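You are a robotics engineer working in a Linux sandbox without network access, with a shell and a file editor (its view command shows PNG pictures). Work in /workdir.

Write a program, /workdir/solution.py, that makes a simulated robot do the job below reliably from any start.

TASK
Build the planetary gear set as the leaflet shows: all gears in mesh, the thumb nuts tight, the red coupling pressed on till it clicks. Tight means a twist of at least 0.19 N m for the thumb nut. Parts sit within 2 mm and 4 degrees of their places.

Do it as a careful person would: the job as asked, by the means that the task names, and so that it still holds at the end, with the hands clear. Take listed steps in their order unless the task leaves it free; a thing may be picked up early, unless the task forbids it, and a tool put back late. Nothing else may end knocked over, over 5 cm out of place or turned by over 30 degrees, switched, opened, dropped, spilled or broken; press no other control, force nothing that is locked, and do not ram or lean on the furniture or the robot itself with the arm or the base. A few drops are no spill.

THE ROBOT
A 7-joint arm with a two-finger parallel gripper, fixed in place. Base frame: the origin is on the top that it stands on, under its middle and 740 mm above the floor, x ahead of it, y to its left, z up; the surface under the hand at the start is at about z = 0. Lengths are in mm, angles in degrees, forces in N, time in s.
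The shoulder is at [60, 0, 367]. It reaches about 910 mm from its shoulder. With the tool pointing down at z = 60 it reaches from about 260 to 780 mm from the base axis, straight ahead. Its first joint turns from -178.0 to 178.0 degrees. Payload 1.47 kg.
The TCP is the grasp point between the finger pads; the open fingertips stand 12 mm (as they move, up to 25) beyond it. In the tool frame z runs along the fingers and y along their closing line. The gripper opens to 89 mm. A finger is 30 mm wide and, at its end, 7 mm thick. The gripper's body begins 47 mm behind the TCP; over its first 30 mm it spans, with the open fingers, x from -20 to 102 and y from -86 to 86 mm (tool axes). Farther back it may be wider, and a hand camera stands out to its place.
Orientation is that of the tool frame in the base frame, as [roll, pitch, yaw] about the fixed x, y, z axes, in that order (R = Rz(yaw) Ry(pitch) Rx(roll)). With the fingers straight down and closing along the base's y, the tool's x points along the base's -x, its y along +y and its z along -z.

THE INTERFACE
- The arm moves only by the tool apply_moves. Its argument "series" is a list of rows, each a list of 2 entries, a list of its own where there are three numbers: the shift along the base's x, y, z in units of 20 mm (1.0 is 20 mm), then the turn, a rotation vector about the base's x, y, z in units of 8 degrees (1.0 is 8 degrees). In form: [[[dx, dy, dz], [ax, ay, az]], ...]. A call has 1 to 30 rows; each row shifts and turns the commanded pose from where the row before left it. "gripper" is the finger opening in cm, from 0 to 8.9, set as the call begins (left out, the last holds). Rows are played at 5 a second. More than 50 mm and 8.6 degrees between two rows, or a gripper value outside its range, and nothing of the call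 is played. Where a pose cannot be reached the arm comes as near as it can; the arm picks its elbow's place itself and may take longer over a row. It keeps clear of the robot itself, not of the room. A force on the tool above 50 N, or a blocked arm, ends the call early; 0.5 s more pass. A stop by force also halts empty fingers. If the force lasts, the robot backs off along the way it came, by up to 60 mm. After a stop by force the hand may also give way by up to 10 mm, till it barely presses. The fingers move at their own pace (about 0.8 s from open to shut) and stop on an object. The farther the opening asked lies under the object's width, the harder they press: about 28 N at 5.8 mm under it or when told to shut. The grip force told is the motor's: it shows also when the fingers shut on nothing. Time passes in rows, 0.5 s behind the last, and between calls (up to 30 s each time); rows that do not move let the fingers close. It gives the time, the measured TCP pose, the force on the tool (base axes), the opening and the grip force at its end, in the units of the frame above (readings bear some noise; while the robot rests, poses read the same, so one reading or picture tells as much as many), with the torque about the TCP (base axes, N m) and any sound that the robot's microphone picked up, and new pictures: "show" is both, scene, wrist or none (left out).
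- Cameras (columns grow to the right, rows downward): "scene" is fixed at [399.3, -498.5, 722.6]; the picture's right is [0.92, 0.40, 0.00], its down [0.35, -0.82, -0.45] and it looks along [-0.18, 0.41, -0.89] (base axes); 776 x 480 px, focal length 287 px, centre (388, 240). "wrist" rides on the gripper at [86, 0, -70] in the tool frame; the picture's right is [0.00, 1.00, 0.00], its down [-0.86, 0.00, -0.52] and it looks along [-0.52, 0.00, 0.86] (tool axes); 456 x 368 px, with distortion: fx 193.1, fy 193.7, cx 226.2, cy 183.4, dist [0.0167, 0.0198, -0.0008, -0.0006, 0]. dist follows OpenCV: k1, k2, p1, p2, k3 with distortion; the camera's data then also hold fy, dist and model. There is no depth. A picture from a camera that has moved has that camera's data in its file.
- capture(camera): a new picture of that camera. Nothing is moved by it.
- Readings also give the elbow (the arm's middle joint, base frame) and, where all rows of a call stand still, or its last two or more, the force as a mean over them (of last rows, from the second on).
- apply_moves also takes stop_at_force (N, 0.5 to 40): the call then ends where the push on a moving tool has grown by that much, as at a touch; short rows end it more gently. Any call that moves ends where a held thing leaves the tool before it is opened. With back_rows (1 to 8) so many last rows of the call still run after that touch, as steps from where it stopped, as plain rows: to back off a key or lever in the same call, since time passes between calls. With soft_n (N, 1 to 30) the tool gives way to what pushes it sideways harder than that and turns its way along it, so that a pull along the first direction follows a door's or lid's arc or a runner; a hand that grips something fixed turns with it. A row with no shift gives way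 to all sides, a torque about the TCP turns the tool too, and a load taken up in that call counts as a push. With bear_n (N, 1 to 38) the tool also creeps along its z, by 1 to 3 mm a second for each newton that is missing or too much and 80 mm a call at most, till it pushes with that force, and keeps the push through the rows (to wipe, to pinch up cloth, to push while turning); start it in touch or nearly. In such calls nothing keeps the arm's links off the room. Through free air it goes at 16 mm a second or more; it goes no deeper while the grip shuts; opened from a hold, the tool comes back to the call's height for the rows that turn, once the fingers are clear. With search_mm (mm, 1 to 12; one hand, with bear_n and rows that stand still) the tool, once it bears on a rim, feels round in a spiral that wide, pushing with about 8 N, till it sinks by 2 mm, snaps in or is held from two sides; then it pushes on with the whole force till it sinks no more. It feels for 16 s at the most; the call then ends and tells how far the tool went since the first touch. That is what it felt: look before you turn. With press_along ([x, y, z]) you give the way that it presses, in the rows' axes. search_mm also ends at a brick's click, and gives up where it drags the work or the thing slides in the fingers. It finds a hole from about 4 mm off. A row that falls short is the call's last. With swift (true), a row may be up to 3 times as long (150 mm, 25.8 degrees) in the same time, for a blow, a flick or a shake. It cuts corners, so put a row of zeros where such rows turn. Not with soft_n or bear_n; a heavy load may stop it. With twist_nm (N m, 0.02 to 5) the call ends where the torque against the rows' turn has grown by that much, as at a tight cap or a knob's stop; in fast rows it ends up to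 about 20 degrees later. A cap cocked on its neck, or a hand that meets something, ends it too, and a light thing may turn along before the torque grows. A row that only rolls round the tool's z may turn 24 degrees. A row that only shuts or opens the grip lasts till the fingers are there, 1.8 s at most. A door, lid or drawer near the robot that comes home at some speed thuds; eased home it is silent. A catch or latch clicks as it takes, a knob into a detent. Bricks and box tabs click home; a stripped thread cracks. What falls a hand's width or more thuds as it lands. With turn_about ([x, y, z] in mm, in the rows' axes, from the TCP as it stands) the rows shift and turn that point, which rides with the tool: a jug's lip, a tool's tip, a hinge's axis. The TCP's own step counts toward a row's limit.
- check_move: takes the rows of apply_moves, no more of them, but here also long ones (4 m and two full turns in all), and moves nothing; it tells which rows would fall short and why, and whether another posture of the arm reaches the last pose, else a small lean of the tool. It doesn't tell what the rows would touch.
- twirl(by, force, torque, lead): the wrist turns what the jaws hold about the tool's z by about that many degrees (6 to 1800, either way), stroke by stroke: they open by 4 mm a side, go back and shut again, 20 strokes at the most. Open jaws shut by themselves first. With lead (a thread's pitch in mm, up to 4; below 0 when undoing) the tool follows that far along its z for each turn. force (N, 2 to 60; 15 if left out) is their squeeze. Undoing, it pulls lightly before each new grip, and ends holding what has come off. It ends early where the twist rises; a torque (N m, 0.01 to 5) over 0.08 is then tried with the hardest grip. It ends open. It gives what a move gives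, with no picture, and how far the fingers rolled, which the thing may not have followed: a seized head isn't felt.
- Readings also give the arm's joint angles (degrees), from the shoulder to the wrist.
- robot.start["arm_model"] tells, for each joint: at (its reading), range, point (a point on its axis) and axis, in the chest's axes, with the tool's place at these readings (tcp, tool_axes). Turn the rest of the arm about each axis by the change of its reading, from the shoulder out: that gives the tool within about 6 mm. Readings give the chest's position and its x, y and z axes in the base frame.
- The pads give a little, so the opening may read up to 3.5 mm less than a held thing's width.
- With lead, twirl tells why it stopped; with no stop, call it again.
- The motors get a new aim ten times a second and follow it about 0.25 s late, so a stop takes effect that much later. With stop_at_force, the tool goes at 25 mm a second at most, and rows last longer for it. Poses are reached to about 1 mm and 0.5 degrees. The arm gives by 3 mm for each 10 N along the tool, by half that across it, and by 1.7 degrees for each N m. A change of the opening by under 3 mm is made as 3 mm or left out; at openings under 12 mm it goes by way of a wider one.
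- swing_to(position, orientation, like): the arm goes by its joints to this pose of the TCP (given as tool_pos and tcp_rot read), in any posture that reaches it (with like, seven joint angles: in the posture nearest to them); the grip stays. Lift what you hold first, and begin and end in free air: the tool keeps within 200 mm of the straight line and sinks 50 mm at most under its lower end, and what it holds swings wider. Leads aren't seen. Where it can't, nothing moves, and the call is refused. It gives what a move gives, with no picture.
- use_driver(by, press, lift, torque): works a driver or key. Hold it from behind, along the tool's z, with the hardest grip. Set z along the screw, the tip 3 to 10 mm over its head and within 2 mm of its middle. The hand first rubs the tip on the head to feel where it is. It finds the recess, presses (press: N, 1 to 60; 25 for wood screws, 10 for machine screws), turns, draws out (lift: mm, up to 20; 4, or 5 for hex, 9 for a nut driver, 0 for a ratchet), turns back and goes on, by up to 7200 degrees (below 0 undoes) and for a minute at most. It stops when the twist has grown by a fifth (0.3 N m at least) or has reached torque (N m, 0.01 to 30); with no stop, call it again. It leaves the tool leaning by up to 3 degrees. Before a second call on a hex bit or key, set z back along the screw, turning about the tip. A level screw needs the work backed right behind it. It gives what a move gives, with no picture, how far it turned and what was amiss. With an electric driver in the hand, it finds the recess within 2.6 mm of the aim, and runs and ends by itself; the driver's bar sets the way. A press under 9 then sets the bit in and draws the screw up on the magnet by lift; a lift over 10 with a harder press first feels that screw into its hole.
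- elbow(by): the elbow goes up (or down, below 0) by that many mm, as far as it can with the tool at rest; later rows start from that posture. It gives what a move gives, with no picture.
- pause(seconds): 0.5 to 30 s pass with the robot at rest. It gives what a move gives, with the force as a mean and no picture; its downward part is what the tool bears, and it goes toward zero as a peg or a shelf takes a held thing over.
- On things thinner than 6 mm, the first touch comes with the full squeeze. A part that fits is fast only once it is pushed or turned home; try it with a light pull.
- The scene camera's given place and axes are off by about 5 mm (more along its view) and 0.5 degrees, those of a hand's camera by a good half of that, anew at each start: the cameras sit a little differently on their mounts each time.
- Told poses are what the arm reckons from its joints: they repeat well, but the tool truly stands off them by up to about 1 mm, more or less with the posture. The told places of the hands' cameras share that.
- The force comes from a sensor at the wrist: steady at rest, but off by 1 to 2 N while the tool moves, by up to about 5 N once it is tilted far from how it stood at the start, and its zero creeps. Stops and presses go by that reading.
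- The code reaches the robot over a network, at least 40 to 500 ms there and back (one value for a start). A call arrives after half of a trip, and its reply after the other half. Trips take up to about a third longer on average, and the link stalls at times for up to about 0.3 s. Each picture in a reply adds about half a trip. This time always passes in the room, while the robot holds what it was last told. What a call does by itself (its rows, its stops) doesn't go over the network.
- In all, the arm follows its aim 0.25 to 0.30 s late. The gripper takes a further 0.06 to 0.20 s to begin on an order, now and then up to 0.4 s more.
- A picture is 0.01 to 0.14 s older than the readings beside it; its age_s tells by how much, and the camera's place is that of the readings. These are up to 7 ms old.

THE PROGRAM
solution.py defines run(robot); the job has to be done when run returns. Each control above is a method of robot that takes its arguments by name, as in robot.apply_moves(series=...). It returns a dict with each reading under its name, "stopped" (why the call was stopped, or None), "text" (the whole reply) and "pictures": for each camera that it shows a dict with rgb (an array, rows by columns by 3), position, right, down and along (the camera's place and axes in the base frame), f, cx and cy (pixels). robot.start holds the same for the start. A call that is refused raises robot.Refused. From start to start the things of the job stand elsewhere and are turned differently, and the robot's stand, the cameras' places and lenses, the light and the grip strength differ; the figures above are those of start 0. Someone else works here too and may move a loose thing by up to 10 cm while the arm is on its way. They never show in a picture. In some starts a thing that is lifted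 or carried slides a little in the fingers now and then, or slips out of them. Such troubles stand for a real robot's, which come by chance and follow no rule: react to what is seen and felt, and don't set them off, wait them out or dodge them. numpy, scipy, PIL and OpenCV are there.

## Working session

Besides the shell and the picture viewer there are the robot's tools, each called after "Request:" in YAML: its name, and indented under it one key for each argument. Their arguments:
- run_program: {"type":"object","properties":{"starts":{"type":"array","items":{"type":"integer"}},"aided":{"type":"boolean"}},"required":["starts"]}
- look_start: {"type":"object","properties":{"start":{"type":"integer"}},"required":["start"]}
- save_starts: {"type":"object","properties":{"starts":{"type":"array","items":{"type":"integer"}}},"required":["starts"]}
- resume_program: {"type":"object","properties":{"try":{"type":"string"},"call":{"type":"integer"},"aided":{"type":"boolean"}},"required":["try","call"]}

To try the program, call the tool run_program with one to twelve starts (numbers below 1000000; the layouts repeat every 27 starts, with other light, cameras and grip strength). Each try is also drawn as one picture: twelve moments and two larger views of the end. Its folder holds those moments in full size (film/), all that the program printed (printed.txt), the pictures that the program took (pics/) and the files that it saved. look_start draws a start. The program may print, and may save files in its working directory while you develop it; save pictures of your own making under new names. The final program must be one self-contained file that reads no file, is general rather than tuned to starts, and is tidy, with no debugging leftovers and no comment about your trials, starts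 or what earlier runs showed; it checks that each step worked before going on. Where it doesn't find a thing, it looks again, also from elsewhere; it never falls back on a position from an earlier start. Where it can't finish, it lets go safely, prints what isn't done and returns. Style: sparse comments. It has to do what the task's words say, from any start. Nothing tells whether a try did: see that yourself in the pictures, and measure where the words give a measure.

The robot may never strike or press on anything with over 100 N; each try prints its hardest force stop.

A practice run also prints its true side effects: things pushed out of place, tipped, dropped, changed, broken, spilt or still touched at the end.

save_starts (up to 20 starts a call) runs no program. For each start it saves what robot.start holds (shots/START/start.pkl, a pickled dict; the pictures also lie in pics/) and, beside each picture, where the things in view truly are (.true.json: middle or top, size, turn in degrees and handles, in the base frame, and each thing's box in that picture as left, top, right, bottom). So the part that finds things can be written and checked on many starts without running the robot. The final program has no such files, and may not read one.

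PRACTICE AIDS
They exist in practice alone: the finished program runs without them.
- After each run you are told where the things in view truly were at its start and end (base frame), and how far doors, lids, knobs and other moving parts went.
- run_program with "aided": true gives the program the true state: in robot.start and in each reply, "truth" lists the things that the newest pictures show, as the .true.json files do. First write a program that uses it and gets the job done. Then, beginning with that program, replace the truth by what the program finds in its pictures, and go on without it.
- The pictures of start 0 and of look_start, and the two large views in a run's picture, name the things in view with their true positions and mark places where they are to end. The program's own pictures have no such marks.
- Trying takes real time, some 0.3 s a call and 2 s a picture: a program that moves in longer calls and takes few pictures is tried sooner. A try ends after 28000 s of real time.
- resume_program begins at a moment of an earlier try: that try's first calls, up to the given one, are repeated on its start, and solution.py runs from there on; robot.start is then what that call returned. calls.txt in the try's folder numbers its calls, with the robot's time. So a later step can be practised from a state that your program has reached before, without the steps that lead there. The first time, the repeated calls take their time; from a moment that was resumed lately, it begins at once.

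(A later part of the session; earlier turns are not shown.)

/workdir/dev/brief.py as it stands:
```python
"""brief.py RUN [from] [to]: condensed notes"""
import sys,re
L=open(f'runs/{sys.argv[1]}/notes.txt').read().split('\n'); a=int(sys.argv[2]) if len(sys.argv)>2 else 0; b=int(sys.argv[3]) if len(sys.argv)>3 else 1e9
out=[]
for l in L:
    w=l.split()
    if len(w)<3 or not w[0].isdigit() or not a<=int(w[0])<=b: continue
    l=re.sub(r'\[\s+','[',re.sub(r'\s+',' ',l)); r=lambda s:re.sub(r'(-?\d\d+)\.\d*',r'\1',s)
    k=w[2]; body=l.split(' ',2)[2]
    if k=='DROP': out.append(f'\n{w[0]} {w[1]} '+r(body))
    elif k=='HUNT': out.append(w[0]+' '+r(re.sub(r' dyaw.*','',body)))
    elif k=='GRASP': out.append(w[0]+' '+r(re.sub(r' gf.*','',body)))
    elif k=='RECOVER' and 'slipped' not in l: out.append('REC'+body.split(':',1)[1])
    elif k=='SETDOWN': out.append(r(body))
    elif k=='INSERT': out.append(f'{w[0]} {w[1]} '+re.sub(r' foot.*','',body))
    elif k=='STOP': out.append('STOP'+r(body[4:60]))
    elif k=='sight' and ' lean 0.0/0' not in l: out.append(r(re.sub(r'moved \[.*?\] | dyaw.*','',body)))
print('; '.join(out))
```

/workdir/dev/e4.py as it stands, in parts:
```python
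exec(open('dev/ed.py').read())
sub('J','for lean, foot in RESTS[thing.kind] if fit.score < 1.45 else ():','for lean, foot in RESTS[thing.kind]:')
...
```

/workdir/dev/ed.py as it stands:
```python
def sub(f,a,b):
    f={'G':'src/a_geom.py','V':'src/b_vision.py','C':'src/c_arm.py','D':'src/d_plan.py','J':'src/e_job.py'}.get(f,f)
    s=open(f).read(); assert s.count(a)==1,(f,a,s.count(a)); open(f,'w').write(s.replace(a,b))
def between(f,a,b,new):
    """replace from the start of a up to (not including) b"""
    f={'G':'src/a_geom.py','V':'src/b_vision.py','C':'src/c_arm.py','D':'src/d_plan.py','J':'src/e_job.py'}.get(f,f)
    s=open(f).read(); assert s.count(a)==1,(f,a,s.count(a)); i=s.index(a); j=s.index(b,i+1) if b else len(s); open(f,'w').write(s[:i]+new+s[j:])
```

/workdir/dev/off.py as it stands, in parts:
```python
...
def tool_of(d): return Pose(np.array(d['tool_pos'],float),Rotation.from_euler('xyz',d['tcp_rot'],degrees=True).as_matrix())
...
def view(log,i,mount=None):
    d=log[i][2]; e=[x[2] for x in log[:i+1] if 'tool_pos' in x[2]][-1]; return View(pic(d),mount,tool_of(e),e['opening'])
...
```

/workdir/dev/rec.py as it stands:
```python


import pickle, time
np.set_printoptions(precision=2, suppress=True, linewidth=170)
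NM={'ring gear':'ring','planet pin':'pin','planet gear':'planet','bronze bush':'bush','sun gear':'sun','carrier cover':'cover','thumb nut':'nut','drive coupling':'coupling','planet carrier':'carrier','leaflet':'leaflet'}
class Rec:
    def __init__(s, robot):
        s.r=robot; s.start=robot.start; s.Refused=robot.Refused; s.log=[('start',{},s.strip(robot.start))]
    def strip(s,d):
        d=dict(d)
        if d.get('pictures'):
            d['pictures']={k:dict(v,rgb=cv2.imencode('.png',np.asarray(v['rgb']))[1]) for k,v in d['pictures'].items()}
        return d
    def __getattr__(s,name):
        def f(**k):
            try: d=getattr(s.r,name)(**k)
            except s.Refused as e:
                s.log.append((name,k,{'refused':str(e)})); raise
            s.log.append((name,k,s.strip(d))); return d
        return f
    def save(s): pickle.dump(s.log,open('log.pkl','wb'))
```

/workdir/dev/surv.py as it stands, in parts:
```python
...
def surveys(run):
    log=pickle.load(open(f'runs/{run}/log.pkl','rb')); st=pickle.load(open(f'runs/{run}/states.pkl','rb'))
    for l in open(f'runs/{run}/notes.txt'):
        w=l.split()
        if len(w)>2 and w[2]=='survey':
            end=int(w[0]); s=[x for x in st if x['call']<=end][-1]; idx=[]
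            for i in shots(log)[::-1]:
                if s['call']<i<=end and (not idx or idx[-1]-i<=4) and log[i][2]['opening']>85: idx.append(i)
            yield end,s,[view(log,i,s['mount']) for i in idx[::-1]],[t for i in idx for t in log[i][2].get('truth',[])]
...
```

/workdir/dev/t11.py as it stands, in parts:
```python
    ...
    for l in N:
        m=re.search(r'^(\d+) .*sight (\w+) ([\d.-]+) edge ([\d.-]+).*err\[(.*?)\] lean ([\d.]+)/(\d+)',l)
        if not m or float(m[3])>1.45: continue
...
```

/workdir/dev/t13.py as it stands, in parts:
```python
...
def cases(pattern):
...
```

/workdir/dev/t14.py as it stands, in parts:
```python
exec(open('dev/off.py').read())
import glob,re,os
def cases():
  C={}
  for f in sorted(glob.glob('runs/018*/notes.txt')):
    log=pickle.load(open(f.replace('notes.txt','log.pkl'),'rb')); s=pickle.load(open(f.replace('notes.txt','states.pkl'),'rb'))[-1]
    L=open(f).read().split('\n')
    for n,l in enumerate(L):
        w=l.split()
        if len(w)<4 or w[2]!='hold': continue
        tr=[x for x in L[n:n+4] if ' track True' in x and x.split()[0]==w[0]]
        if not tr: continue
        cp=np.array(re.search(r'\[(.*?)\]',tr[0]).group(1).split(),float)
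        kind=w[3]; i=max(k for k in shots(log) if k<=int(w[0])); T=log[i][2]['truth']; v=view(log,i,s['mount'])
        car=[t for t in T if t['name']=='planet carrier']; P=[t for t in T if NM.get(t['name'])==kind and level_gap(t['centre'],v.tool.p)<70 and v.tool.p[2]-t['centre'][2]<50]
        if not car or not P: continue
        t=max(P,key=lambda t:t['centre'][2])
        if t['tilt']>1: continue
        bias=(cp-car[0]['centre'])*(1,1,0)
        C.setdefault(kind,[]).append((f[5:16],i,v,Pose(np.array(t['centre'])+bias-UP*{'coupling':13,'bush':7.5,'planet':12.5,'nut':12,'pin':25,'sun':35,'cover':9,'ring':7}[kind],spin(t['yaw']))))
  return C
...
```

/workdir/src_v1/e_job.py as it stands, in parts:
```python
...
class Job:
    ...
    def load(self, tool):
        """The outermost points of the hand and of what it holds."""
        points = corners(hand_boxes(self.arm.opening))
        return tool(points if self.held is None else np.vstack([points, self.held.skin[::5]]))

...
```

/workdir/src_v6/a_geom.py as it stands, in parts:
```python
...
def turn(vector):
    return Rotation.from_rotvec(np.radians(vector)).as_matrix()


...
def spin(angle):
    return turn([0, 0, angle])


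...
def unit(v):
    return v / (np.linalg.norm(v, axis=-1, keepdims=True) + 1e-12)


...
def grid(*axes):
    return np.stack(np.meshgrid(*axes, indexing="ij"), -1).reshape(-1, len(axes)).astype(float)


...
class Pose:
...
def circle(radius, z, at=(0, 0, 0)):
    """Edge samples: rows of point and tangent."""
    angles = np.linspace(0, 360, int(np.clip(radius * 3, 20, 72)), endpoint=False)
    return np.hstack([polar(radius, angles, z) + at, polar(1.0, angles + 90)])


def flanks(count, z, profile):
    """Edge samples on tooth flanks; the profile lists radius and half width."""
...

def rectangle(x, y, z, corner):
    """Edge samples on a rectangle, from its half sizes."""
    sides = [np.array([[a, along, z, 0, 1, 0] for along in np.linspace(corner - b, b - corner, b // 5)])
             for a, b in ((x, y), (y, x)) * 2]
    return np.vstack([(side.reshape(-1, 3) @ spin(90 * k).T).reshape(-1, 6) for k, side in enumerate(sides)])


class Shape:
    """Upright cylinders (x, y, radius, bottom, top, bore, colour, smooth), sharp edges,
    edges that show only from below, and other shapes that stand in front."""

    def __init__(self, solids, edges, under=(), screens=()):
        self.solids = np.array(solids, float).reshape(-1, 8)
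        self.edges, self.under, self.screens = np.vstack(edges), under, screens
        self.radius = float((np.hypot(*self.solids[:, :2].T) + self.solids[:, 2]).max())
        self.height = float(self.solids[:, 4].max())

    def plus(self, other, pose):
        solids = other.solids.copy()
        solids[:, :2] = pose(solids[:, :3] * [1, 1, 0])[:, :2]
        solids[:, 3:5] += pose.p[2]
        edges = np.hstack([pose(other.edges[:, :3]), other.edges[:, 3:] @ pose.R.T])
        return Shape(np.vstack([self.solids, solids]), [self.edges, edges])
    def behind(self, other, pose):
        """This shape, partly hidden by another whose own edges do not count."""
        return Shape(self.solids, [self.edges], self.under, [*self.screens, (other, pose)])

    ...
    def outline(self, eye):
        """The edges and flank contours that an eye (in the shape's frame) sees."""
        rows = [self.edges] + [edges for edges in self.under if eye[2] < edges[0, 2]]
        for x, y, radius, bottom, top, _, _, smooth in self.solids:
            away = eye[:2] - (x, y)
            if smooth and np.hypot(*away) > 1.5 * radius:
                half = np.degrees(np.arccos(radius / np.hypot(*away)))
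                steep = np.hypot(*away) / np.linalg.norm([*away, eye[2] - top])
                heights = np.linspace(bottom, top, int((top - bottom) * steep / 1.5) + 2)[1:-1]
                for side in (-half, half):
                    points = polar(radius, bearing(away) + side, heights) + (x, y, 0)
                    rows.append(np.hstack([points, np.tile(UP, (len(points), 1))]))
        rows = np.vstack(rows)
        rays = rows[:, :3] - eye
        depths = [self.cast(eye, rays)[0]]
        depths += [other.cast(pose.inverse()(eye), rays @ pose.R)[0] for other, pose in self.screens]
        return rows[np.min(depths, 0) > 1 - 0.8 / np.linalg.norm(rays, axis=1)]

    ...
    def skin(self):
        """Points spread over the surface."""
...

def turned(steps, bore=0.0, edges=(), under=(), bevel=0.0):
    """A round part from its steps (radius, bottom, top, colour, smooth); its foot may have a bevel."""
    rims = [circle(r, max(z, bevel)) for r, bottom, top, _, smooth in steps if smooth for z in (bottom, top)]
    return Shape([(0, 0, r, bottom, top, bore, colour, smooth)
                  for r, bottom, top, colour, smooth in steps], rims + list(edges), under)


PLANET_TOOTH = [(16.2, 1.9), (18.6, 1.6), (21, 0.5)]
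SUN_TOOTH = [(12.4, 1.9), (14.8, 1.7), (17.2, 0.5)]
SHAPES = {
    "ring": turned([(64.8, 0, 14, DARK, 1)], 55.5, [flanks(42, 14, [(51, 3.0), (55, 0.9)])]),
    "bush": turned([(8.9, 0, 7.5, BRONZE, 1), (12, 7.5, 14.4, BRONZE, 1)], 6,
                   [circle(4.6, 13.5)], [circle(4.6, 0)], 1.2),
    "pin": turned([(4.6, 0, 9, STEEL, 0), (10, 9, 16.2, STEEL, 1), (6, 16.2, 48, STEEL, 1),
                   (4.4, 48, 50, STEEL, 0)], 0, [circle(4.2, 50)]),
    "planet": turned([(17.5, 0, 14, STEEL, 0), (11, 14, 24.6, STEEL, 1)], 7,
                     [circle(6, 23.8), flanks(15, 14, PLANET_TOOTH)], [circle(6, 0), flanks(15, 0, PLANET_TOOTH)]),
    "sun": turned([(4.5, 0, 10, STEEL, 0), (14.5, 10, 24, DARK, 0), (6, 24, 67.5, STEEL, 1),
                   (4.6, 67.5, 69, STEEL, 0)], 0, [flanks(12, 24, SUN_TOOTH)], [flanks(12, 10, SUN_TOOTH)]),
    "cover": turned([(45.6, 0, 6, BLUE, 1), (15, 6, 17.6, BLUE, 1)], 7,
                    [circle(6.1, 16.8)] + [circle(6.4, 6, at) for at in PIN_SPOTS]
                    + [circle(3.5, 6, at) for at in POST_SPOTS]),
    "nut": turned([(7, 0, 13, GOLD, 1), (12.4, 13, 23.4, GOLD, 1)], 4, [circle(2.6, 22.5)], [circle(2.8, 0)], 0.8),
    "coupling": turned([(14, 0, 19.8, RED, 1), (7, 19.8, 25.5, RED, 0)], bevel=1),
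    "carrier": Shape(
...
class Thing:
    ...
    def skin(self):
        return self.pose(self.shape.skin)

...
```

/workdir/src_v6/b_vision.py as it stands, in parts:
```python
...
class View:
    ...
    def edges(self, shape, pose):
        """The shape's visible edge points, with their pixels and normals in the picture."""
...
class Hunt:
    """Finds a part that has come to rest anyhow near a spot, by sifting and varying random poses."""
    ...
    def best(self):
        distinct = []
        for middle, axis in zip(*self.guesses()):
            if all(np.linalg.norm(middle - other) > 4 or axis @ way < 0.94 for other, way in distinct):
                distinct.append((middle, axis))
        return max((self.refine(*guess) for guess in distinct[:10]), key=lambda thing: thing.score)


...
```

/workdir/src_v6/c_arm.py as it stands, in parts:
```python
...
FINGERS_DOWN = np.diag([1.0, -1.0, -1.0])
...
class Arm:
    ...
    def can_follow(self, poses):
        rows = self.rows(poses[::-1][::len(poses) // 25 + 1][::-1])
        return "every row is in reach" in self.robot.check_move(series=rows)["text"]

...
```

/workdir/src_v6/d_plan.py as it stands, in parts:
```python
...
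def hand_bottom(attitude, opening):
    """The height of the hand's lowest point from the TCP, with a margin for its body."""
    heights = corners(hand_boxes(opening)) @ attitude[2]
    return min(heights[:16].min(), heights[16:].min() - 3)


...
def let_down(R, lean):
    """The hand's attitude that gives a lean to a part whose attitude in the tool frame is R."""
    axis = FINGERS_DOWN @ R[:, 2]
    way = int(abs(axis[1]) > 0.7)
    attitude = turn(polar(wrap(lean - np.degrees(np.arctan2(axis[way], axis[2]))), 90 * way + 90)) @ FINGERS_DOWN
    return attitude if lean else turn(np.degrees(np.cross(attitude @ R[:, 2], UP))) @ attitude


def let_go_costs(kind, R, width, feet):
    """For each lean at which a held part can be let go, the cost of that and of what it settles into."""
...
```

View /workdir/dev/a.png

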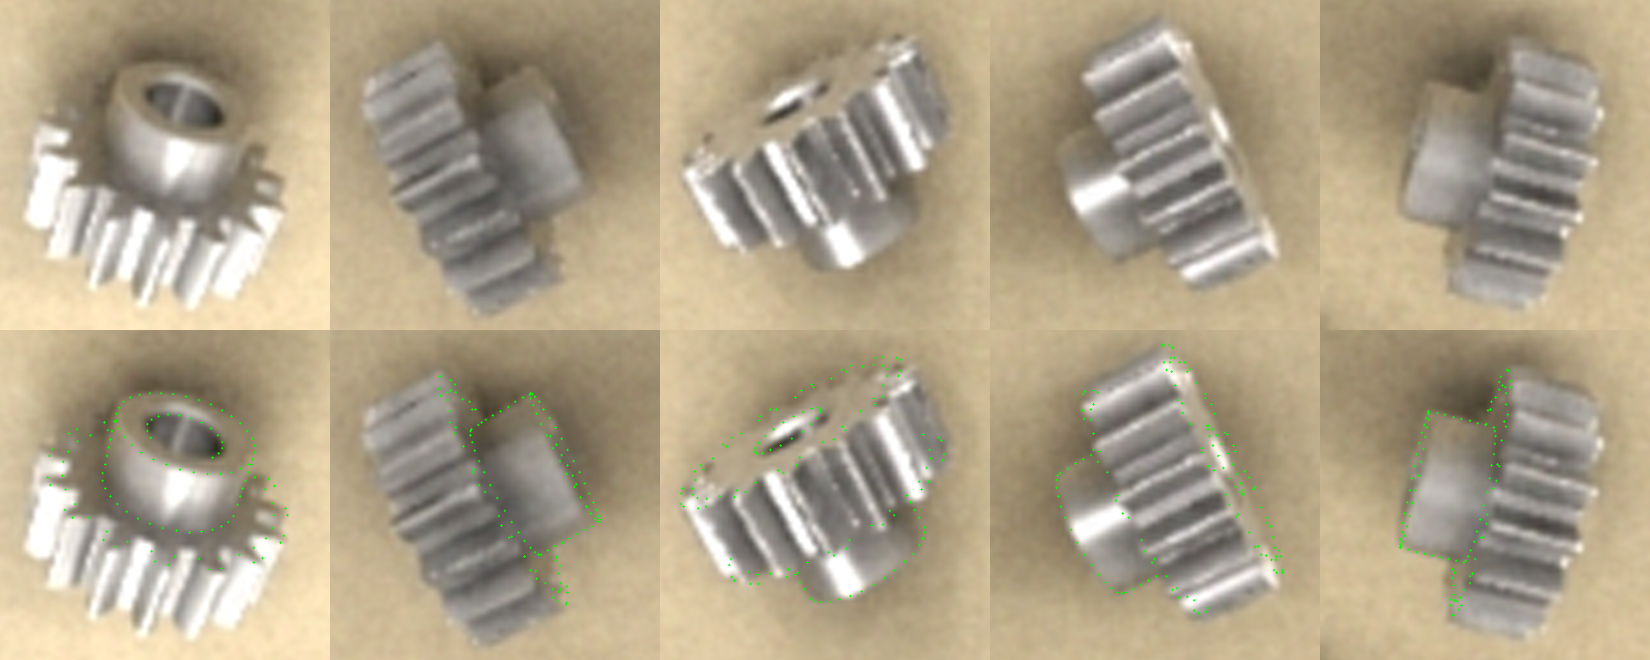

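```bash
cd /workdir && cat > /tmp/e3.py <<'EOF'
exec(open('dev/ed.py').read())
sub('G','''    """Upright cylinders (x, y, radius, bottom, top, bore, colour, smooth), sharp edges,
    edges that show only from below, and other shapes that stand in front."""

    def __init__(self, solids, edges, under=(), screens=()):
        self.solids = np.array(solids, float).reshape(-1, 8)
        self.edges, self.under, self.screens = np.vstack(edges), under, screens
''','''    """Upright cylinders (x, y, radius, bottom, top, bore, colour, smooth), sharp edges, edges that
    show only between two elevations of the eye, and other shapes that stand in front."""

    def __init__(self, solids, edges, partial=(), screens=()):
        self.solids = np.array(solids, float).reshape(-1, 8)
        self.edges, self.partial, self.screens = np.vstack(edges), partial, screens
''')
sub('G','self.under, [*self.screens','self.partial, [*self.screens')
sub('G','''        rows = [self.edges] + [edges for edges in self.under if eye[2] < edges[0, 2]]
''','''        elevation = np.degrees(np.arctan2(eye[2], np.hypot(*eye[:2])))
        rows = [self.edges] + [edges for low, high, edges in self.partial if low <= elevation < high]
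''')
sub('G','def turned(steps, bore=0.0, edges=(), under=(), bevel=0.0):','def turned(steps, bore=0.0, edges=(), partial=(), bevel=0.0):')
sub('G','rims + list(edges), under)','rims + list(edges), partial)')
sub('G','[circle(4.6, 0)], 1.2)','[(-90, 0, circle(4.6, 0))], 1.2)')
sub('G','''[circle(6, 23.8), flanks(15, 14, PLANET_TOOTH)], [circle(6, 0), flanks(15, 0, PLANET_TOOTH)]),''',
'''[circle(6, 23.8), flanks(15, 14, PLANET_TOOTH)],
                     [(-90, 0, circle(6, 0)), (-90, SIDE, flanks(15, 0, PLANET_TOOTH)),
                      (-SIDE, SIDE, crests(15, 1, 13, PLANET_TOOTH))]),''')
sub('G','''[flanks(12, 24, SUN_TOOTH)], [flanks(12, 10, SUN_TOOTH)]),''','''[flanks(12, 24, SUN_TOOTH)],
                  [(-90, 3, flanks(12, 10, SUN_TOOTH))]),''')
sub('G','''[circle(2.6, 22.5)], [circle(2.8, 0)], 0.8),''','''[circle(2.6, 22.5)],
                  [(-90, 0, circle(2.8, 0))], 0.8),''')
sub('G','''def rectangle(''','''def crests(count, bottom, top, profile):
    """Edge samples along the tips of teeth."""
    radius, half = profile[-1]
    tooth = grid([radius], [-half, half], np.linspace(bottom, top, 4), [0], [0], [1]).reshape(-1, 3)
    return np.vstack([(tooth @ spin(360 * k / count).T).reshape(-1, 6) for k in range(count)])


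def rectangle(''')
sub('G','SUN_TOOTH = [','SIDE = 30\nSUN_TOOTH = [')
EOF
python3 /tmp/e3.py; cat > dev/t16.py <<'EOF'
"""edge scores of tilted planets in recorded hunts, true place vs false places, for model variants"""
exec(open('dev/t13.py').read().split("def one")[0])
C=[c for a in ('016*','019*') for c in cases(a) if c[1]['kind']=='planet']
C=[c for c in C if (c[3] and 30<c[3][0]['tilt']<170) or not c[3]]
keep=[];n={}
for c in C:
    k=(c[0],bool(c[3])); n[k]=n.get(k,0)+1
    if n[k]<=3: keep.append(c)
def variant(side,tooth,rows,low):
    SHAPES['planet'].partial=[(-90,0,circle(6,0)),(-90,low,flanks(15,0,PLANET_TOOTH))]+([(-side,side,crests(15,1,13,tooth)[::rows])] if side else [])
VAR=[(0,0,0,0),(30,[(21,.5)],1,30),(40,[(21,.5)],1,40),(40,[(20.5,.9)],1,0),(40,[(19.5,1.3)],1,40)]
def one(c):
    name,h,idx,T,known=c; log=pickle.load(open(f'runs/{name}/log.pkl','rb')); out=''
    for v in VAR:
        variant(*v); V=[view(log,i,h['mount']) for i in idx]; H=Hunt(V,h['kind'],h['spot'],known); r=H.best(); p=r.pose(H.middle)
        ok=T and any(np.linalg.norm(p-t['centre'])<6 and abs(r.pose.lean-t['tilt'])<12 for t in T)
        out+=f" {r.score:.2f}{'+' if ok else '-'}"
    return f"{name} {h['call']} n{h['n']} tilt {T[0]['tilt'] if T else None} z {T[0]['centre'][2] if T else None}"+out
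if __name__=='__main__':
    cv2.setNumThreads(1); print(len(keep))
    with Pool(2) as p:
        for s in p.imap(one,keep): print(s,flush=True)
EOF
export OMP_NUM_THREADS=1 OPENBLAS_NUM_THREADS=1; timeout 575 python3 dev/t16.py
```

```text
18
016_start13 227 n5 tilt 101 z 35.0 0.54+ 0.54+ 0.54+ 0.52+ 0.48+
016_start13 266 n5 tilt 101 z 35.0 0.55+ 0.55+ 0.54+ 0.53+ 0.49+
016_start17 223 n5 tilt 44 z 36.0 0.59+ 0.53+ 0.51+ 0.53+ 0.50+
016_start6 364 n5 tilt 87 z 40.0 0.53+ 0.52+ 0.52+ 0.50+ 0.47+
016_start6 452 n5 tilt 53 z 23.0 0.45+ 0.40+ 0.40+ 0.42+ 0.40+
016_start9 233 n5 tilt 80 z 47.0 0.55+ 0.55+ 0.54+ 0.54+ 0.49+
016_start9 305 n5 tilt 49 z 43.0 0.56+ 0.56+ 0.56+ 0.56+ 0.52+
016_start9 362 n5 tilt 49 z 43.0 0.56+ 0.57+ 0.55+ 0.57+ 0.50+
019_start33 453 n5 tilt 136 z 34.0 0.53+ 0.53+ 0.54+ 0.54+ 0.42+
019_start33 496 n5 tilt 137 z 34.0 0.53+ 0.53+ 0.53+ 0.53+ 0.47+
019_start33 582 n5 tilt 139 z 34.0 0.45+ 0.53+ 0.52+ 0.50+ 0.47+
019_start38 481 n5 tilt None z None 0.26- 0.25- 0.25- 0.25- 0.24-
019_start42 369 n5 tilt None z None 0.30- 0.27- 0.27- 0.26- 0.28-
019_start42 413 n5 tilt None z None 0.33- 0.25- 0.26- 0.27- 0.26-
019_start42 429 n5 tilt None z None 0.28- 0.27- 0.28- 0.26- 0.28-
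019_start42 469 n5 tilt 130 z 16.0 0.46+ 0.42+ 0.42+ 0.43+ 0.43+
019_start42 559 n3 tilt 90 z 21.0 0.33+ 0.33+ 0.34+ 0.36+ 0.34+
019_start42 598 n5 tilt 90 z 21.0 0.33+ 0.31+ 0.33+ 0.37+ 0.31+
```

```bash
cd /workdir && cp src_v6/a_geom.py src/a_geom.py; for s in 53 44 46 48; do echo "== $s"; python3 dev/brief.py 019_start$s 215 | sed -E 's/ cost [-0-9.]+ op [0-9]+//g; s/err\[[^]]*\]//g' | cut -c1-900; done
```

```text
== 53
229 t373 INSERT sun 0 True; 241 GRASP cover [258 178 -0. ] tilt 0.0; 
246 t396 DROP cover [-17 74 91 ]; sight cover 0.87 edge 0.31  lean 0.0/25; 289 HUNT cover 5 0.63 [474 182 26]  lean 24/25; 294 GRASP cover [475 179 18] tilt 9.39; SETDOWN 0.0 [365 -57 0. ]; 318 GRASP cover [365 -58 0. ] tilt 0.0; 325 t523 INSERT cover 0 True; 337 GRASP nut [367 199 0. ] tilt 0.0; 
342 t545 DROP nut [-61 -22 91 ]; 374 GRASP nut [731 -43 0. ] tilt 0.0; 386 t619 INSERT nut 0 True; STOP [530 96 95] [0.3 -0.7 0. ] stopped in row 7: the t; 496 GRASP nut [721 316 0. ] tilt 15; 
501 t808 DROP nut [1.6 -22 91 ]; 538 HUNT nut 5 0.5 [478 53 65 ]  lean 88/90; 543 GRASP nut [488 59 65] tilt 53; SETDOWN 0.0 [446 -52 0. ]; 578 GRASP nut [445 -52 0. ] tilt 0.0; 590 t952 INSERT nut 1 True; STOP [467 96 95] [0.4 -0.9 -0.3] stopped in row 3: the; sight nut 1.37 edge 0.49  lean 180/180; 701 HUNT nut 5 0.58 [251 -23 11]  lean 178/180; 707 GRASP nut [251 -24 22] tilt 30; SETDOWN 90 [451 -74 12 ]; sight nut 0.59 edge 0.59  lean 90/90; 737 GRASP nut [446 -76 12 ] tilt 35; SETDOWN 0.0 [522 -88 0. ]; 762 GRASP nut [522 -88 0. ] tilt 0.0; 
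767 t1246 DROP nut [-1.76 27 91 ]; 804 HUNT nut 5 0.7 [498 100 66]  lean 4.8/7; sight nut 1.47 edge 0.56  lean 180/180; 838 GRASP nut [523 242 24 ] tilt 55; SETDOWN 90 [599 -73 12 ]; sight nut 1.28 edge 0.46  lean 90/90; 876 HUNT nut 5 0.44 [593 -72 11]  lean 88/90; 882 GRASP nut [605 -74 11] tilt 53; SETDOWN 0.0 [466 -55 0. ]; 915 GRASP nut [464 -55 0. ] tilt 0.0; 924 t1514 INSERT nut 2 True; STOP [497 43 95] [0.6 -1. -0.2] stopped in row 11: the
== 44
223 HUNT planet 5 0.49 [440 21 20]  lean 30/29; 229 GRASP planet [446 23 9.78] tilt 30; 240 t470 INSERT planet 2 True; 251 GRASP sun [319 -182 0. ] tilt 0.0; 
256 t498 DROP sun [9.66 47 74 ]; sight sun 1.22 edge 0.43  lean 104/104; 286 GRASP sun [430 -29 22 ] tilt 1.0; SETDOWN 104 [487 145 22 ]; sight sun 0.32 edge 0.33  lean 104/103; 311 GRASP sun [474 155 22 ] tilt 54; SETDOWN 104 [507 152 22 ]; sight sun 0.96 edge 0.4  lean 104/103; 342 GRASP sun [502 153 22 ] tilt 54; SETDOWN 104 [674 157 22 ]; sight sun 0.75 edge 0.31  lean 104/103; sight sun 1.22 edge 0.42  lean 104/103; 371 GRASP sun [669 171 22 ] tilt 59; SETDOWN 104 [550 154 22 ]; sight sun 1.2 edge 0.41  lean 104/103; 394 GRASP sun [550 147 22 ] tilt 54; SETDOWN 0.0 [437 97 0. ]; 415 GRASP sun [431 95 -0. ] tilt 0.0; 438 t767 INSERT sun 0 True; 450 GRASP cover [867 -62 0. ] tilt 35; SETDOWN 0.0 [707 61 0. ]; 471 GRASP cover [707 61 0. ] tilt 0.0; 
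476 t823 DROP cover [54 12 91 ]; sight cover 0.93 edge 0.38  lean 0.0/25; 517 HUNT cover 5 0.69 [492 89 26]  lean 24/25; 522 GRASP cover [494 85 18] tilt 24; 528 t931 INSERT cover 0 True; 540 GRASP nut [408 -66 0. ] tilt 0.0; 
545 t957 DROP nut [-29 49 91 ]; 582 HUNT nut 5 0.75 [505 -51 48]  lean 1.0/0; 587 GRASP nut [505 -51 36] tilt 0.95; 598 t1056 INSERT nut 0 True; STOP [512 19 94] [-0.6 2.2 1. ] stopped in row 7: the 
== 46
220 t432 INSERT planet 1 True; 232 GRASP planet [265 -158 0. ] tilt 0.0; 240 t468 INSERT planet 2 True; 251 GRASP sun [131 -203 0. ] tilt 15; 
256 t500 DROP sun [-49 2.12 74 ]; sight sun 1.09 edge 0.35  lean 104/104; 287 GRASP sun [586 99 22 ] tilt 1.0; SETDOWN 104 [731 -8.46 22 ]; sight sun 1.22 edge 0.42  lean 104/104; 309 GRASP sun [732 -9.11 22 ] tilt 59; SETDOWN 0.0 [462 -75 0. ]; sight sun -0.06 edge 0.07  lean 0.0/104; 347 HUNT sun 5 0.34 [496 -86 17 ]  lean 106/104; REC the sun is not where it was seen; sight sun 1.23 edge 0.49  lean 104/104; 377 GRASP sun [476 -84 22 ] tilt 1.0; SETDOWN 104 [618 96 22 ]; sight sun 1.18 edge 0.37  lean 104/103; 398 GRASP sun [619 94 22 ] tilt 54; SETDOWN 104 [710 60 22 ]; sight sun 1.24 edge 0.44  lean 104/103; 429 GRASP sun [707 59 22 ] tilt 59; SETDOWN 0.0 [482 -79 0. ]; 452 GRASP sun [481 -79 0. ] tilt 0.0; 459 t848 INSERT sun 0 True; 471 GRASP cover [840 -42 0. ] tilt 20; 
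476 t878 DROP cover [-73 -20 91 ]; sight cover 0.98 edge 0.37  lean 0.0/25; 517 HUNT cover 5 0.67 [516 -43 26]  lean 24/25; 522 GRASP cover [514 -40 18] tilt 24; 530 t992 INSERT cover 0 True; 542 GRASP nut [524 -169 0. ] tilt 0.0; 
547 t1020 DROP nut [9.6 -66 91 ]; 579 GRASP nut [392 -104 0. ] tilt 0.0; 591 t1112 INSERT nut 0 True; STOP [454 82 95] [0.7 0.1 0.2] stopped in row 10: the 
== 48
219 GRASP sun [441 -131 -0. ] tilt 0.0; 
224 t367 DROP sun [-29 73 74 ]; sight sun 1.31 edge 0.45  lean 104/103; sight sun 1.39 edge 0.48  lean 104/103; 260 GRASP sun [534 -123 22 ] tilt 1.0; STOP [581 -115 96] [0.2 0.2 -0.4] stopped in row 5: the; 303 HUNT sun 5 0.48 [555 -185 28]  lean 36/37; 308 GRASP sun [549 -165 1.24] tilt 11; SETDOWN 0.0 [537 -114 0. ]; 333 GRASP sun [534 -112 0. ] tilt 0.0; 342 t577 INSERT sun 0 True; 354 GRASP cover [863 55 0. ] tilt 35; SETDOWN 0.0 [668 48 0. ]; 377 GRASP cover [668 48 0. ] tilt 0.0; SETDOWN 0.0 [670 -14 0. ]; 400 GRASP cover [669 -14 -0. ] tilt 0.0; SETDOWN 0.0 [667 48 0. ]; 425 GRASP cover [668 48 0. ] tilt 0.0; 
430 t676 DROP cover [-36 -54 91 ]; sight cover 0.99 edge 0.37  lean 0.0/25; 471 HUNT cover 5 0.74 [556 122 26]  lean 24/25; 476 GRASP cover [554 119 18] tilt 24; SETDOWN 0.0 [626 168 0. ]; 500 GRASP cover [626 168 0. ] tilt 0.0; SETDOWN 0.0 [660 111 0. ]; 525 GRASP cover [659 111 0. ] tilt 0.0; SETDOWN 0.0 [668 48 0. ]; 548 GRASP cover [668 48 0. ] tilt 0.0; 555 t848 INSERT cover 0 True; 567 GRASP nut [342 135 0. ] tilt 0.0; 
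572 t873 DROP nut [3.38 33 91 ]; 611 HUNT nut 5 0.53 [437 -26 24]  lean 95/90; 616 GRASP nut [430 -35 25] tilt 0.43; SETDOWN 68 [398 -119 6.5 ]; 639 GRASP nut [229 -130 0. ] tilt 10; STOP [233 -131 80] [0.2 0.2 -0.2] stopped in row 4: th; 672 GRASP nut [263 32 0. ] tilt 15; 682 t1068 INSERT nut 0 True; STOP [468 17 95] [0.9 -0.4 0.3] stopped in row 4: the 
```

```bash
cd /workdir && grep -E "^(3[5-9][0-9]|4[0-3][0-9]) " runs/019_start48/notes.txt | grep -E "hold|GRASP|SETD" | cut -c1-170; echo; grep -E "^(28[0-9]|29[0-9]|3[0-9][0-9]|4[0-3][0-9]) " runs/019_start44/notes.txt | grep -E "hold|GRASP|SETD|INSERT|call" | cut -c1-170;  echo; grep -E "^(28[0-9]|29[0-9]|3[0-9][0-9]|4[0-5][0-9]) " runs/019_start46/notes.txt | grep -E "hold|GRASP|SETD|INSERT" | cut -c1-150; for f in runs/018*/notes.txt; do grep -c "GRASP cover" $f; done | tr '\n' ' '
```

```text
354 t595 GRASP cover [863.66  55.06   0.  ] tilt 35.0 cost 38.34 op 29.2 gf 27.4 off [0.21 0.11 0.23] q [ -1.  79.   7.  55. -20.  12.  12.]
356 t597 hold cover 0.64 [-17.04  -0.48  31.19] err[-1.9  0.1 -1.2] lean 0.2/0 dyaw -0.6
364 t604 hold cover 0.62 [-16.92  -0.25  31.26] err[-1.2  0.1 -0.7] lean 0.2/0 dyaw 0.2
369 t610 SETDOWN 0.0 [668.63  48.87   0.  ]
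377 t621 GRASP cover [668.77  48.89   0.  ] tilt 0.0 cost 2.86 op 29.2 gf 27.9 off [-0.27 -0.19 -0.47] q [ -9.  54.  16.  90. -20.  39.  12.]
379 t624 hold cover 0.65 [-0.09 -0.11 32.76] err[-0.9 -0.2 -0.4] lean 0.6/0 dyaw 0.2
388 t629 hold cover 0.64 [ 0.18 -0.05 32.86] err[-0.9 -0.2 -0.5] lean 0.2/0 dyaw -0.4
392 t636 SETDOWN 0.0 [670.43 -14.95   0.  ]
400 t644 GRASP cover [669.91 -14.59  -0.  ] tilt 0.0 cost 2.86 op 29.2 gf 27.6 off [-0.01  0.39 -0.37] q [-13.  54.  14.  90. -18.  39.  11.]
402 t647 hold cover 0.64 [-0.36 -0.15 32.8 ] err[-1.  -0.2 -0.3] lean 0.4/0 dyaw 0.2
411 t652 hold cover 0.65 [-0.54 -0.39 32.74] err[-0.8 -0.2 -0. ] lean 0.3/1 dyaw -0.4
417 t660 SETDOWN 0.0 [667.95  48.65   0.  ]
425 t669 GRASP cover [668.76  48.48   0.  ] tilt 0.0 cost 2.86 op 28.8 gf 28.3 off [-0.16 -0.58 -0.17] q [ -8.  54.  15.  89. -19.  40.  11.]

286 t554 GRASP sun [430.9  -29.51  22.3 ] tilt 1.0 cost 125.2 op 11.5 gf 28.3 off [-0.2   0.27  0.56] q [ -8.  23.  -2. 157.  -7.   2. -21.]
288 t556 hold sun 0.52 [64.35 -0.13  2.92] err[-0.   0.3 -0.3] lean 104.2/104 dyaw 7.1
298 t567 hold sun 0.55 [64.43  0.12  3.15] err[ 0.1 -0.6  0.4] lean 103.8/104 dyaw 6.5
303 t574 SETDOWN 104.0 [487.38 145.27  22.3 ]
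311 t587 GRASP sun [474.14 155.76  22.3 ] tilt 54.0 cost 55.77 op 12.0 gf 27.8 off [-0.51 -0.65  0.  ] q [-72.  75.  40. 152. -29. -25. -83.]
315 t593   call elbow {'by': 150} [479.8  -4.7 329.9] | None | ['out of reach, approached as far as the arm can: row 1']
317 t594   call elbow {'by': 150} [479.8  -4.7 329.8] | None | ['out of reach, approached as far as the arm can: row 1']
321 t599 hold sun 0.62 [34.44  0.12 54.35] err[-0.6 -0.9 -0.4] lean 54.8/50 dyaw -11.5
328 t608 hold sun 0.6 [34.22 -0.08 54.25] err[-0.6  0.  -0.4] lean 103.9/99 dyaw -6.4
332 t614 SETDOWN 104.0 [507.37 152.01  22.3 ]
334 t621   call swing_to {} [479.5  -4.9 329.9] | None | []
342 t635 GRASP sun [502.95 153.7   22.3 ] tilt 54.8 cost 67.51 op 12.0 gf 27.5 off [0.88 1.17 0.51] q [ 127.  -72. -147.  149.  -33.  -48.  -74.]
345 t642   call swing_to {} [480.   -4.9 330.2] | None | []
346 t643 hold sun 0.61 [30.02  0.   53.84] err[0.5 0.  0.4] lean 50.8/49 dyaw -14.4
355 t653 hold sun 0.58 [29.56 -0.03 53.99] err[-0.7 -0.8  1.8] lean 103.3/101 dyaw -4.8
359 t659 SETDOWN 104.0 [674.63 157.82  22.3 ]
371 t676 GRASP sun [669.8  171.13  22.3 ] tilt 59.69 cost 43.74 op 12.0 gf 28.1 off [-0.01 -0.76  0.22] q [ 19.  66.  -4. 121.  -1. -67.  -7.]
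373 t678 hold sun 0.51 [27.83 -0.08 51.62] err[-0.8 -0.2  1.8] lean 107.8/103 dyaw -0.3
381 t686 hold sun 0.45 [27.66 -0.02 51.71] err[-1.4 -0.7  2.2] lean 103.9/99 dyaw 0.0
386 t692 SETDOWN 104.0 [550.17 154.39  22.3 ]
394 t704 GRASP sun [550.71 147.36  22.3 ] tilt 54.0 cost 38.64 op 12.0 gf 27.9 off [-0.04  0.25 -0.6 ] q [ 18.  63.   0. 143.   2. -80.   0.]
396 t706 hold sun 0.63 [33.37  0.38 54.21] err[-0.9  0.   1. ] lean 104.2/103 dyaw -6.1
404 t718 hold sun 0.57 [38.04 -0.56 52.09] err[ 2.6  1.3 -2.4] lean 4.2/1 dyaw -4.4
408 t725 SETDOWN 0.0 [437.31  97.4    0.  ]
415 t734 GRASP sun [431.92  95.29  -0.  ] tilt 0.0 cost -10.3 op 12.0 gf 28.2 off [ 1.28 -0.19 -0.02] q [ 15.  21.  -1. 146.   3.  14.  -3.]
421 t744 hold sun 0.6 [ 2.38  0.02 60.41] err[ 0.8 -0.9  0.9] lean 4.4/0 dyaw 0.4
424 t748 hold sun 0.6 [ 2.79  0.07 60.56] err[ 0.8 -1.2  0.9] lean 0.1/4 dyaw 0.3
438 t767 INSERT sun 0 True foot [-0.35  0.08 14.3 ] q [  7.  31.  -8. 121.  11.  33.  16.]

287 t561 GRASP sun [586.96  99.5   22.3 ] tilt 1.0 cost 142.36 op 34.4 gf 28.3 off [-0.16  0.16  2.98] q [ 15.  41.  -5. 112.   5.  28. -59.]
289 t564 hold sun 0.48 [11.04 -0.03 14.81] err[-1.1 -1.1  0.1] lean 103.8/104 dyaw 7.1
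297 t574 hold sun 0.51 [11.13  0.55 14.91] err[-0.2 -0.4  0.4] lean 104.2/104 dyaw 6.1
301 t580 SETDOWN 104.0 [731.83  -8.46  22.3 ]
309 t594 GRASP sun [732.32  -9.11  22.3 ] tilt 59.0 cost 39.97 op 12.0 gf 27.7 off [-0.26 -0.49 -0.47] q [ -67.   95.   63.  114.    8.  -25. -102.]
313 t600 hold sun 0.23 [25.55 -0.23 49.89] err[-0.3  0.   1.4] lean 44.9/45 dyaw -10.5
324 t613 hold sun 0.4 [33.93 -1.21 43.57] err[ 1.8  1.3 -1.1] lean 16.3/0 dyaw -0.6
329 t622 SETDOWN 0.0 [462.7  -75.62   0.  ]
377 t719 GRASP sun [476.43 -84.29  22.3 ] tilt 1.0 cost 109.01 op 12.0 gf 27.9 off [ 0.13 -0.46 -0.07] q [-25.  37.  12. 125. -23.  18.  14.]
379 t721 hold sun 0.41 [-49.44  -0.11   1.71] err[-1.6  0.1  1.2] lean 104.8/103 dyaw 6.2
386 t732 hold sun 0.34 [-49.    -0.23   1.62] err[0.2 0.7 0.7] lean 104.4/103 dyaw 7.3
390 t738 SETDOWN 104.0 [618.65  96.67  22.3 ]
398 t754 GRASP sun [619.31  94.61  22.3 ] tilt 54.0 cost 67.82 op 12.0 gf 28.0 off [-0.47 -0.29 -0.6 ] q [ -51.   99.   73.   67.  -36.   76. -104.]
408 t768 hold sun 0.51 [34.27  1.15 54.27] err[-1.  -0.6 -0.3] lean 53.9/49 dyaw 10.3
415 t777 hold sun 0.51 [33.65  0.73 54.01] err[ 0.2 -1.6 -0.5] lean 103.7/99 dyaw 3.6
419 t784 SETDOWN 104.0 [710.03  60.28  22.3 ]
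429 t803 GRASP sun [707.46  59.07  22.3 ] tilt 59.0 cost 42.92 op 12.0 gf 27.3 off [-0.78  0.13 -0.57] q [  -0.   50.   -5.  112.  138.   47. -163.]
433 t810 hold sun 0.22 [25.9  -0.01 50.45] err[ 0.4 -0.3  1. ] lean 44.4/44 dyaw -14.7
440 t818 hold sun 0.43 [26.02 -0.23 50.58] err[ 0.7  0.2 -0.2] lean 0.3/1 dyaw 1.1
445 t825 SETDOWN 0.0 [482.88 -79.12   0.  ]
452 t835 GRASP sun [481.41 -79.54   0.  ] tilt 0.0 cost -10.3 op 12.0 gf 27.3 off [-0.01 -0.16 -0.02] q [ -4.  25.  -6. 137.   8.  18.  -6.]
455 t840 hold sun 0.42 [ 0.03  0.04 61.75] err[-0.2 -0.3 -0.2] lean 0.3/0 dyaw 0.2
458 t844 hold sun 0.52 [-0.06  0.24 61.74] err[-0.2 -0.3 -0.2] lean 0.3/1 dyaw -0.7
459 t848 INSERT sun 0 True foot [ 0.19 -0.25 13.1 ] q [  6.  22.   2. 139.  -2.  20. -23.]
1 1 1 1 4 2 1 0 1 2 2 2 
```

```bash
cd /workdir && cat > /tmp/v.py <<'EOF'
exec(open('dev/off.py').read())
for run,calls in (('019_start44',(321,346,373,396)),('019_start46',(313,408,433))):
    log=pickle.load(open(f'runs/{run}/log.pkl','rb')); L=open(f'runs/{run}/notes.txt').read().split('\n')
    for c in calls:
        l=[x for x in L if x.startswith(f'{c} ') and ' hold ' in x][0]
        import re
        p=np.array(re.search(r'\[(.*?)\]',l).group(1).split(),float); lean=float(re.search(r'lean ([\d.]+)',l).group(1))
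        tool=tool_of(log[c][2]); best=None
        R=min((FINGERS_DOWN@turn([0,s,0]) for s in np.arange(-80,80,.1)),key=lambda R:abs(Pose(0,tool.R@R).lean-lean)+0.3*np.degrees(np.arccos(-unit(p-[0,0,15])@R[:,2])))
        att=let_down(R,0); fall=p@att[2]+(SHAPES['sun'].skin@(att@R)[2]).min()-hand_bottom(att,18)
        print(run,c,p,'tilt for upright %.1f'%Pose(0,-att).lean,'fall %.1f'%fall,[(a,round(float(b[0]))) for a,b in let_go_costs('sun',R,12,p[None]) if np.isfinite(b[0])])
        i=c+1; n=0
        while log[i][0]=='check_move': print('    ',log[i][2]['text'][:110].replace('\n',' ')) if n<3 else None; i+=1; n+=1
        print('    checks',n)
EOF
python3 /tmp/v.py
```

```text
019_start44 321 [34.44  0.12 54.35] tilt for upright 54.5 fall 6.6 [(-104, 110)]
     every row is in reach
     every row is in reach
     every row is in reach
    checks 4
019_start44 346 [30.02  0.   53.84] tilt for upright 50.6 fall 1.3 [(-104, 113)]
     every row is in reach
     every row is in reach
     every row is in reach
    checks 6
019_start44 373 [27.83 -0.08 51.62] tilt for upright 49.0 fall 0.7 [(-104, 114)]
     every row is in reach
     every row is in reach
     every row is in reach
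    checks 5
019_start44 396 [33.37  0.38 54.21] tilt for upright 50.1 fall -2.6 [(0, 8), (-104, 113)]
     every row is in reach
     every row is in reach
    checks 2
019_start46 313 [25.55 -0.23 49.89] tilt for upright 44.9 fall -6.0 [(0, 4), (-104, 116)]
     every row is in reach
     every row is in reach
     every row is in reach
    checks 5
019_start46 408 [34.27  1.15 54.27] tilt for upright 53.7 fall 4.9 [(-104, 111)]
     every row is in reach
     every row is in reach
     every row is in reach
    checks 4
019_start46 433 [25.9  -0.01 50.45] tilt for upright 44.5 fall -7.6 [(0, 4), (-104, 117)]
     every row is in reach
     every row is in reach
     every row is in reach
    checks 4
```

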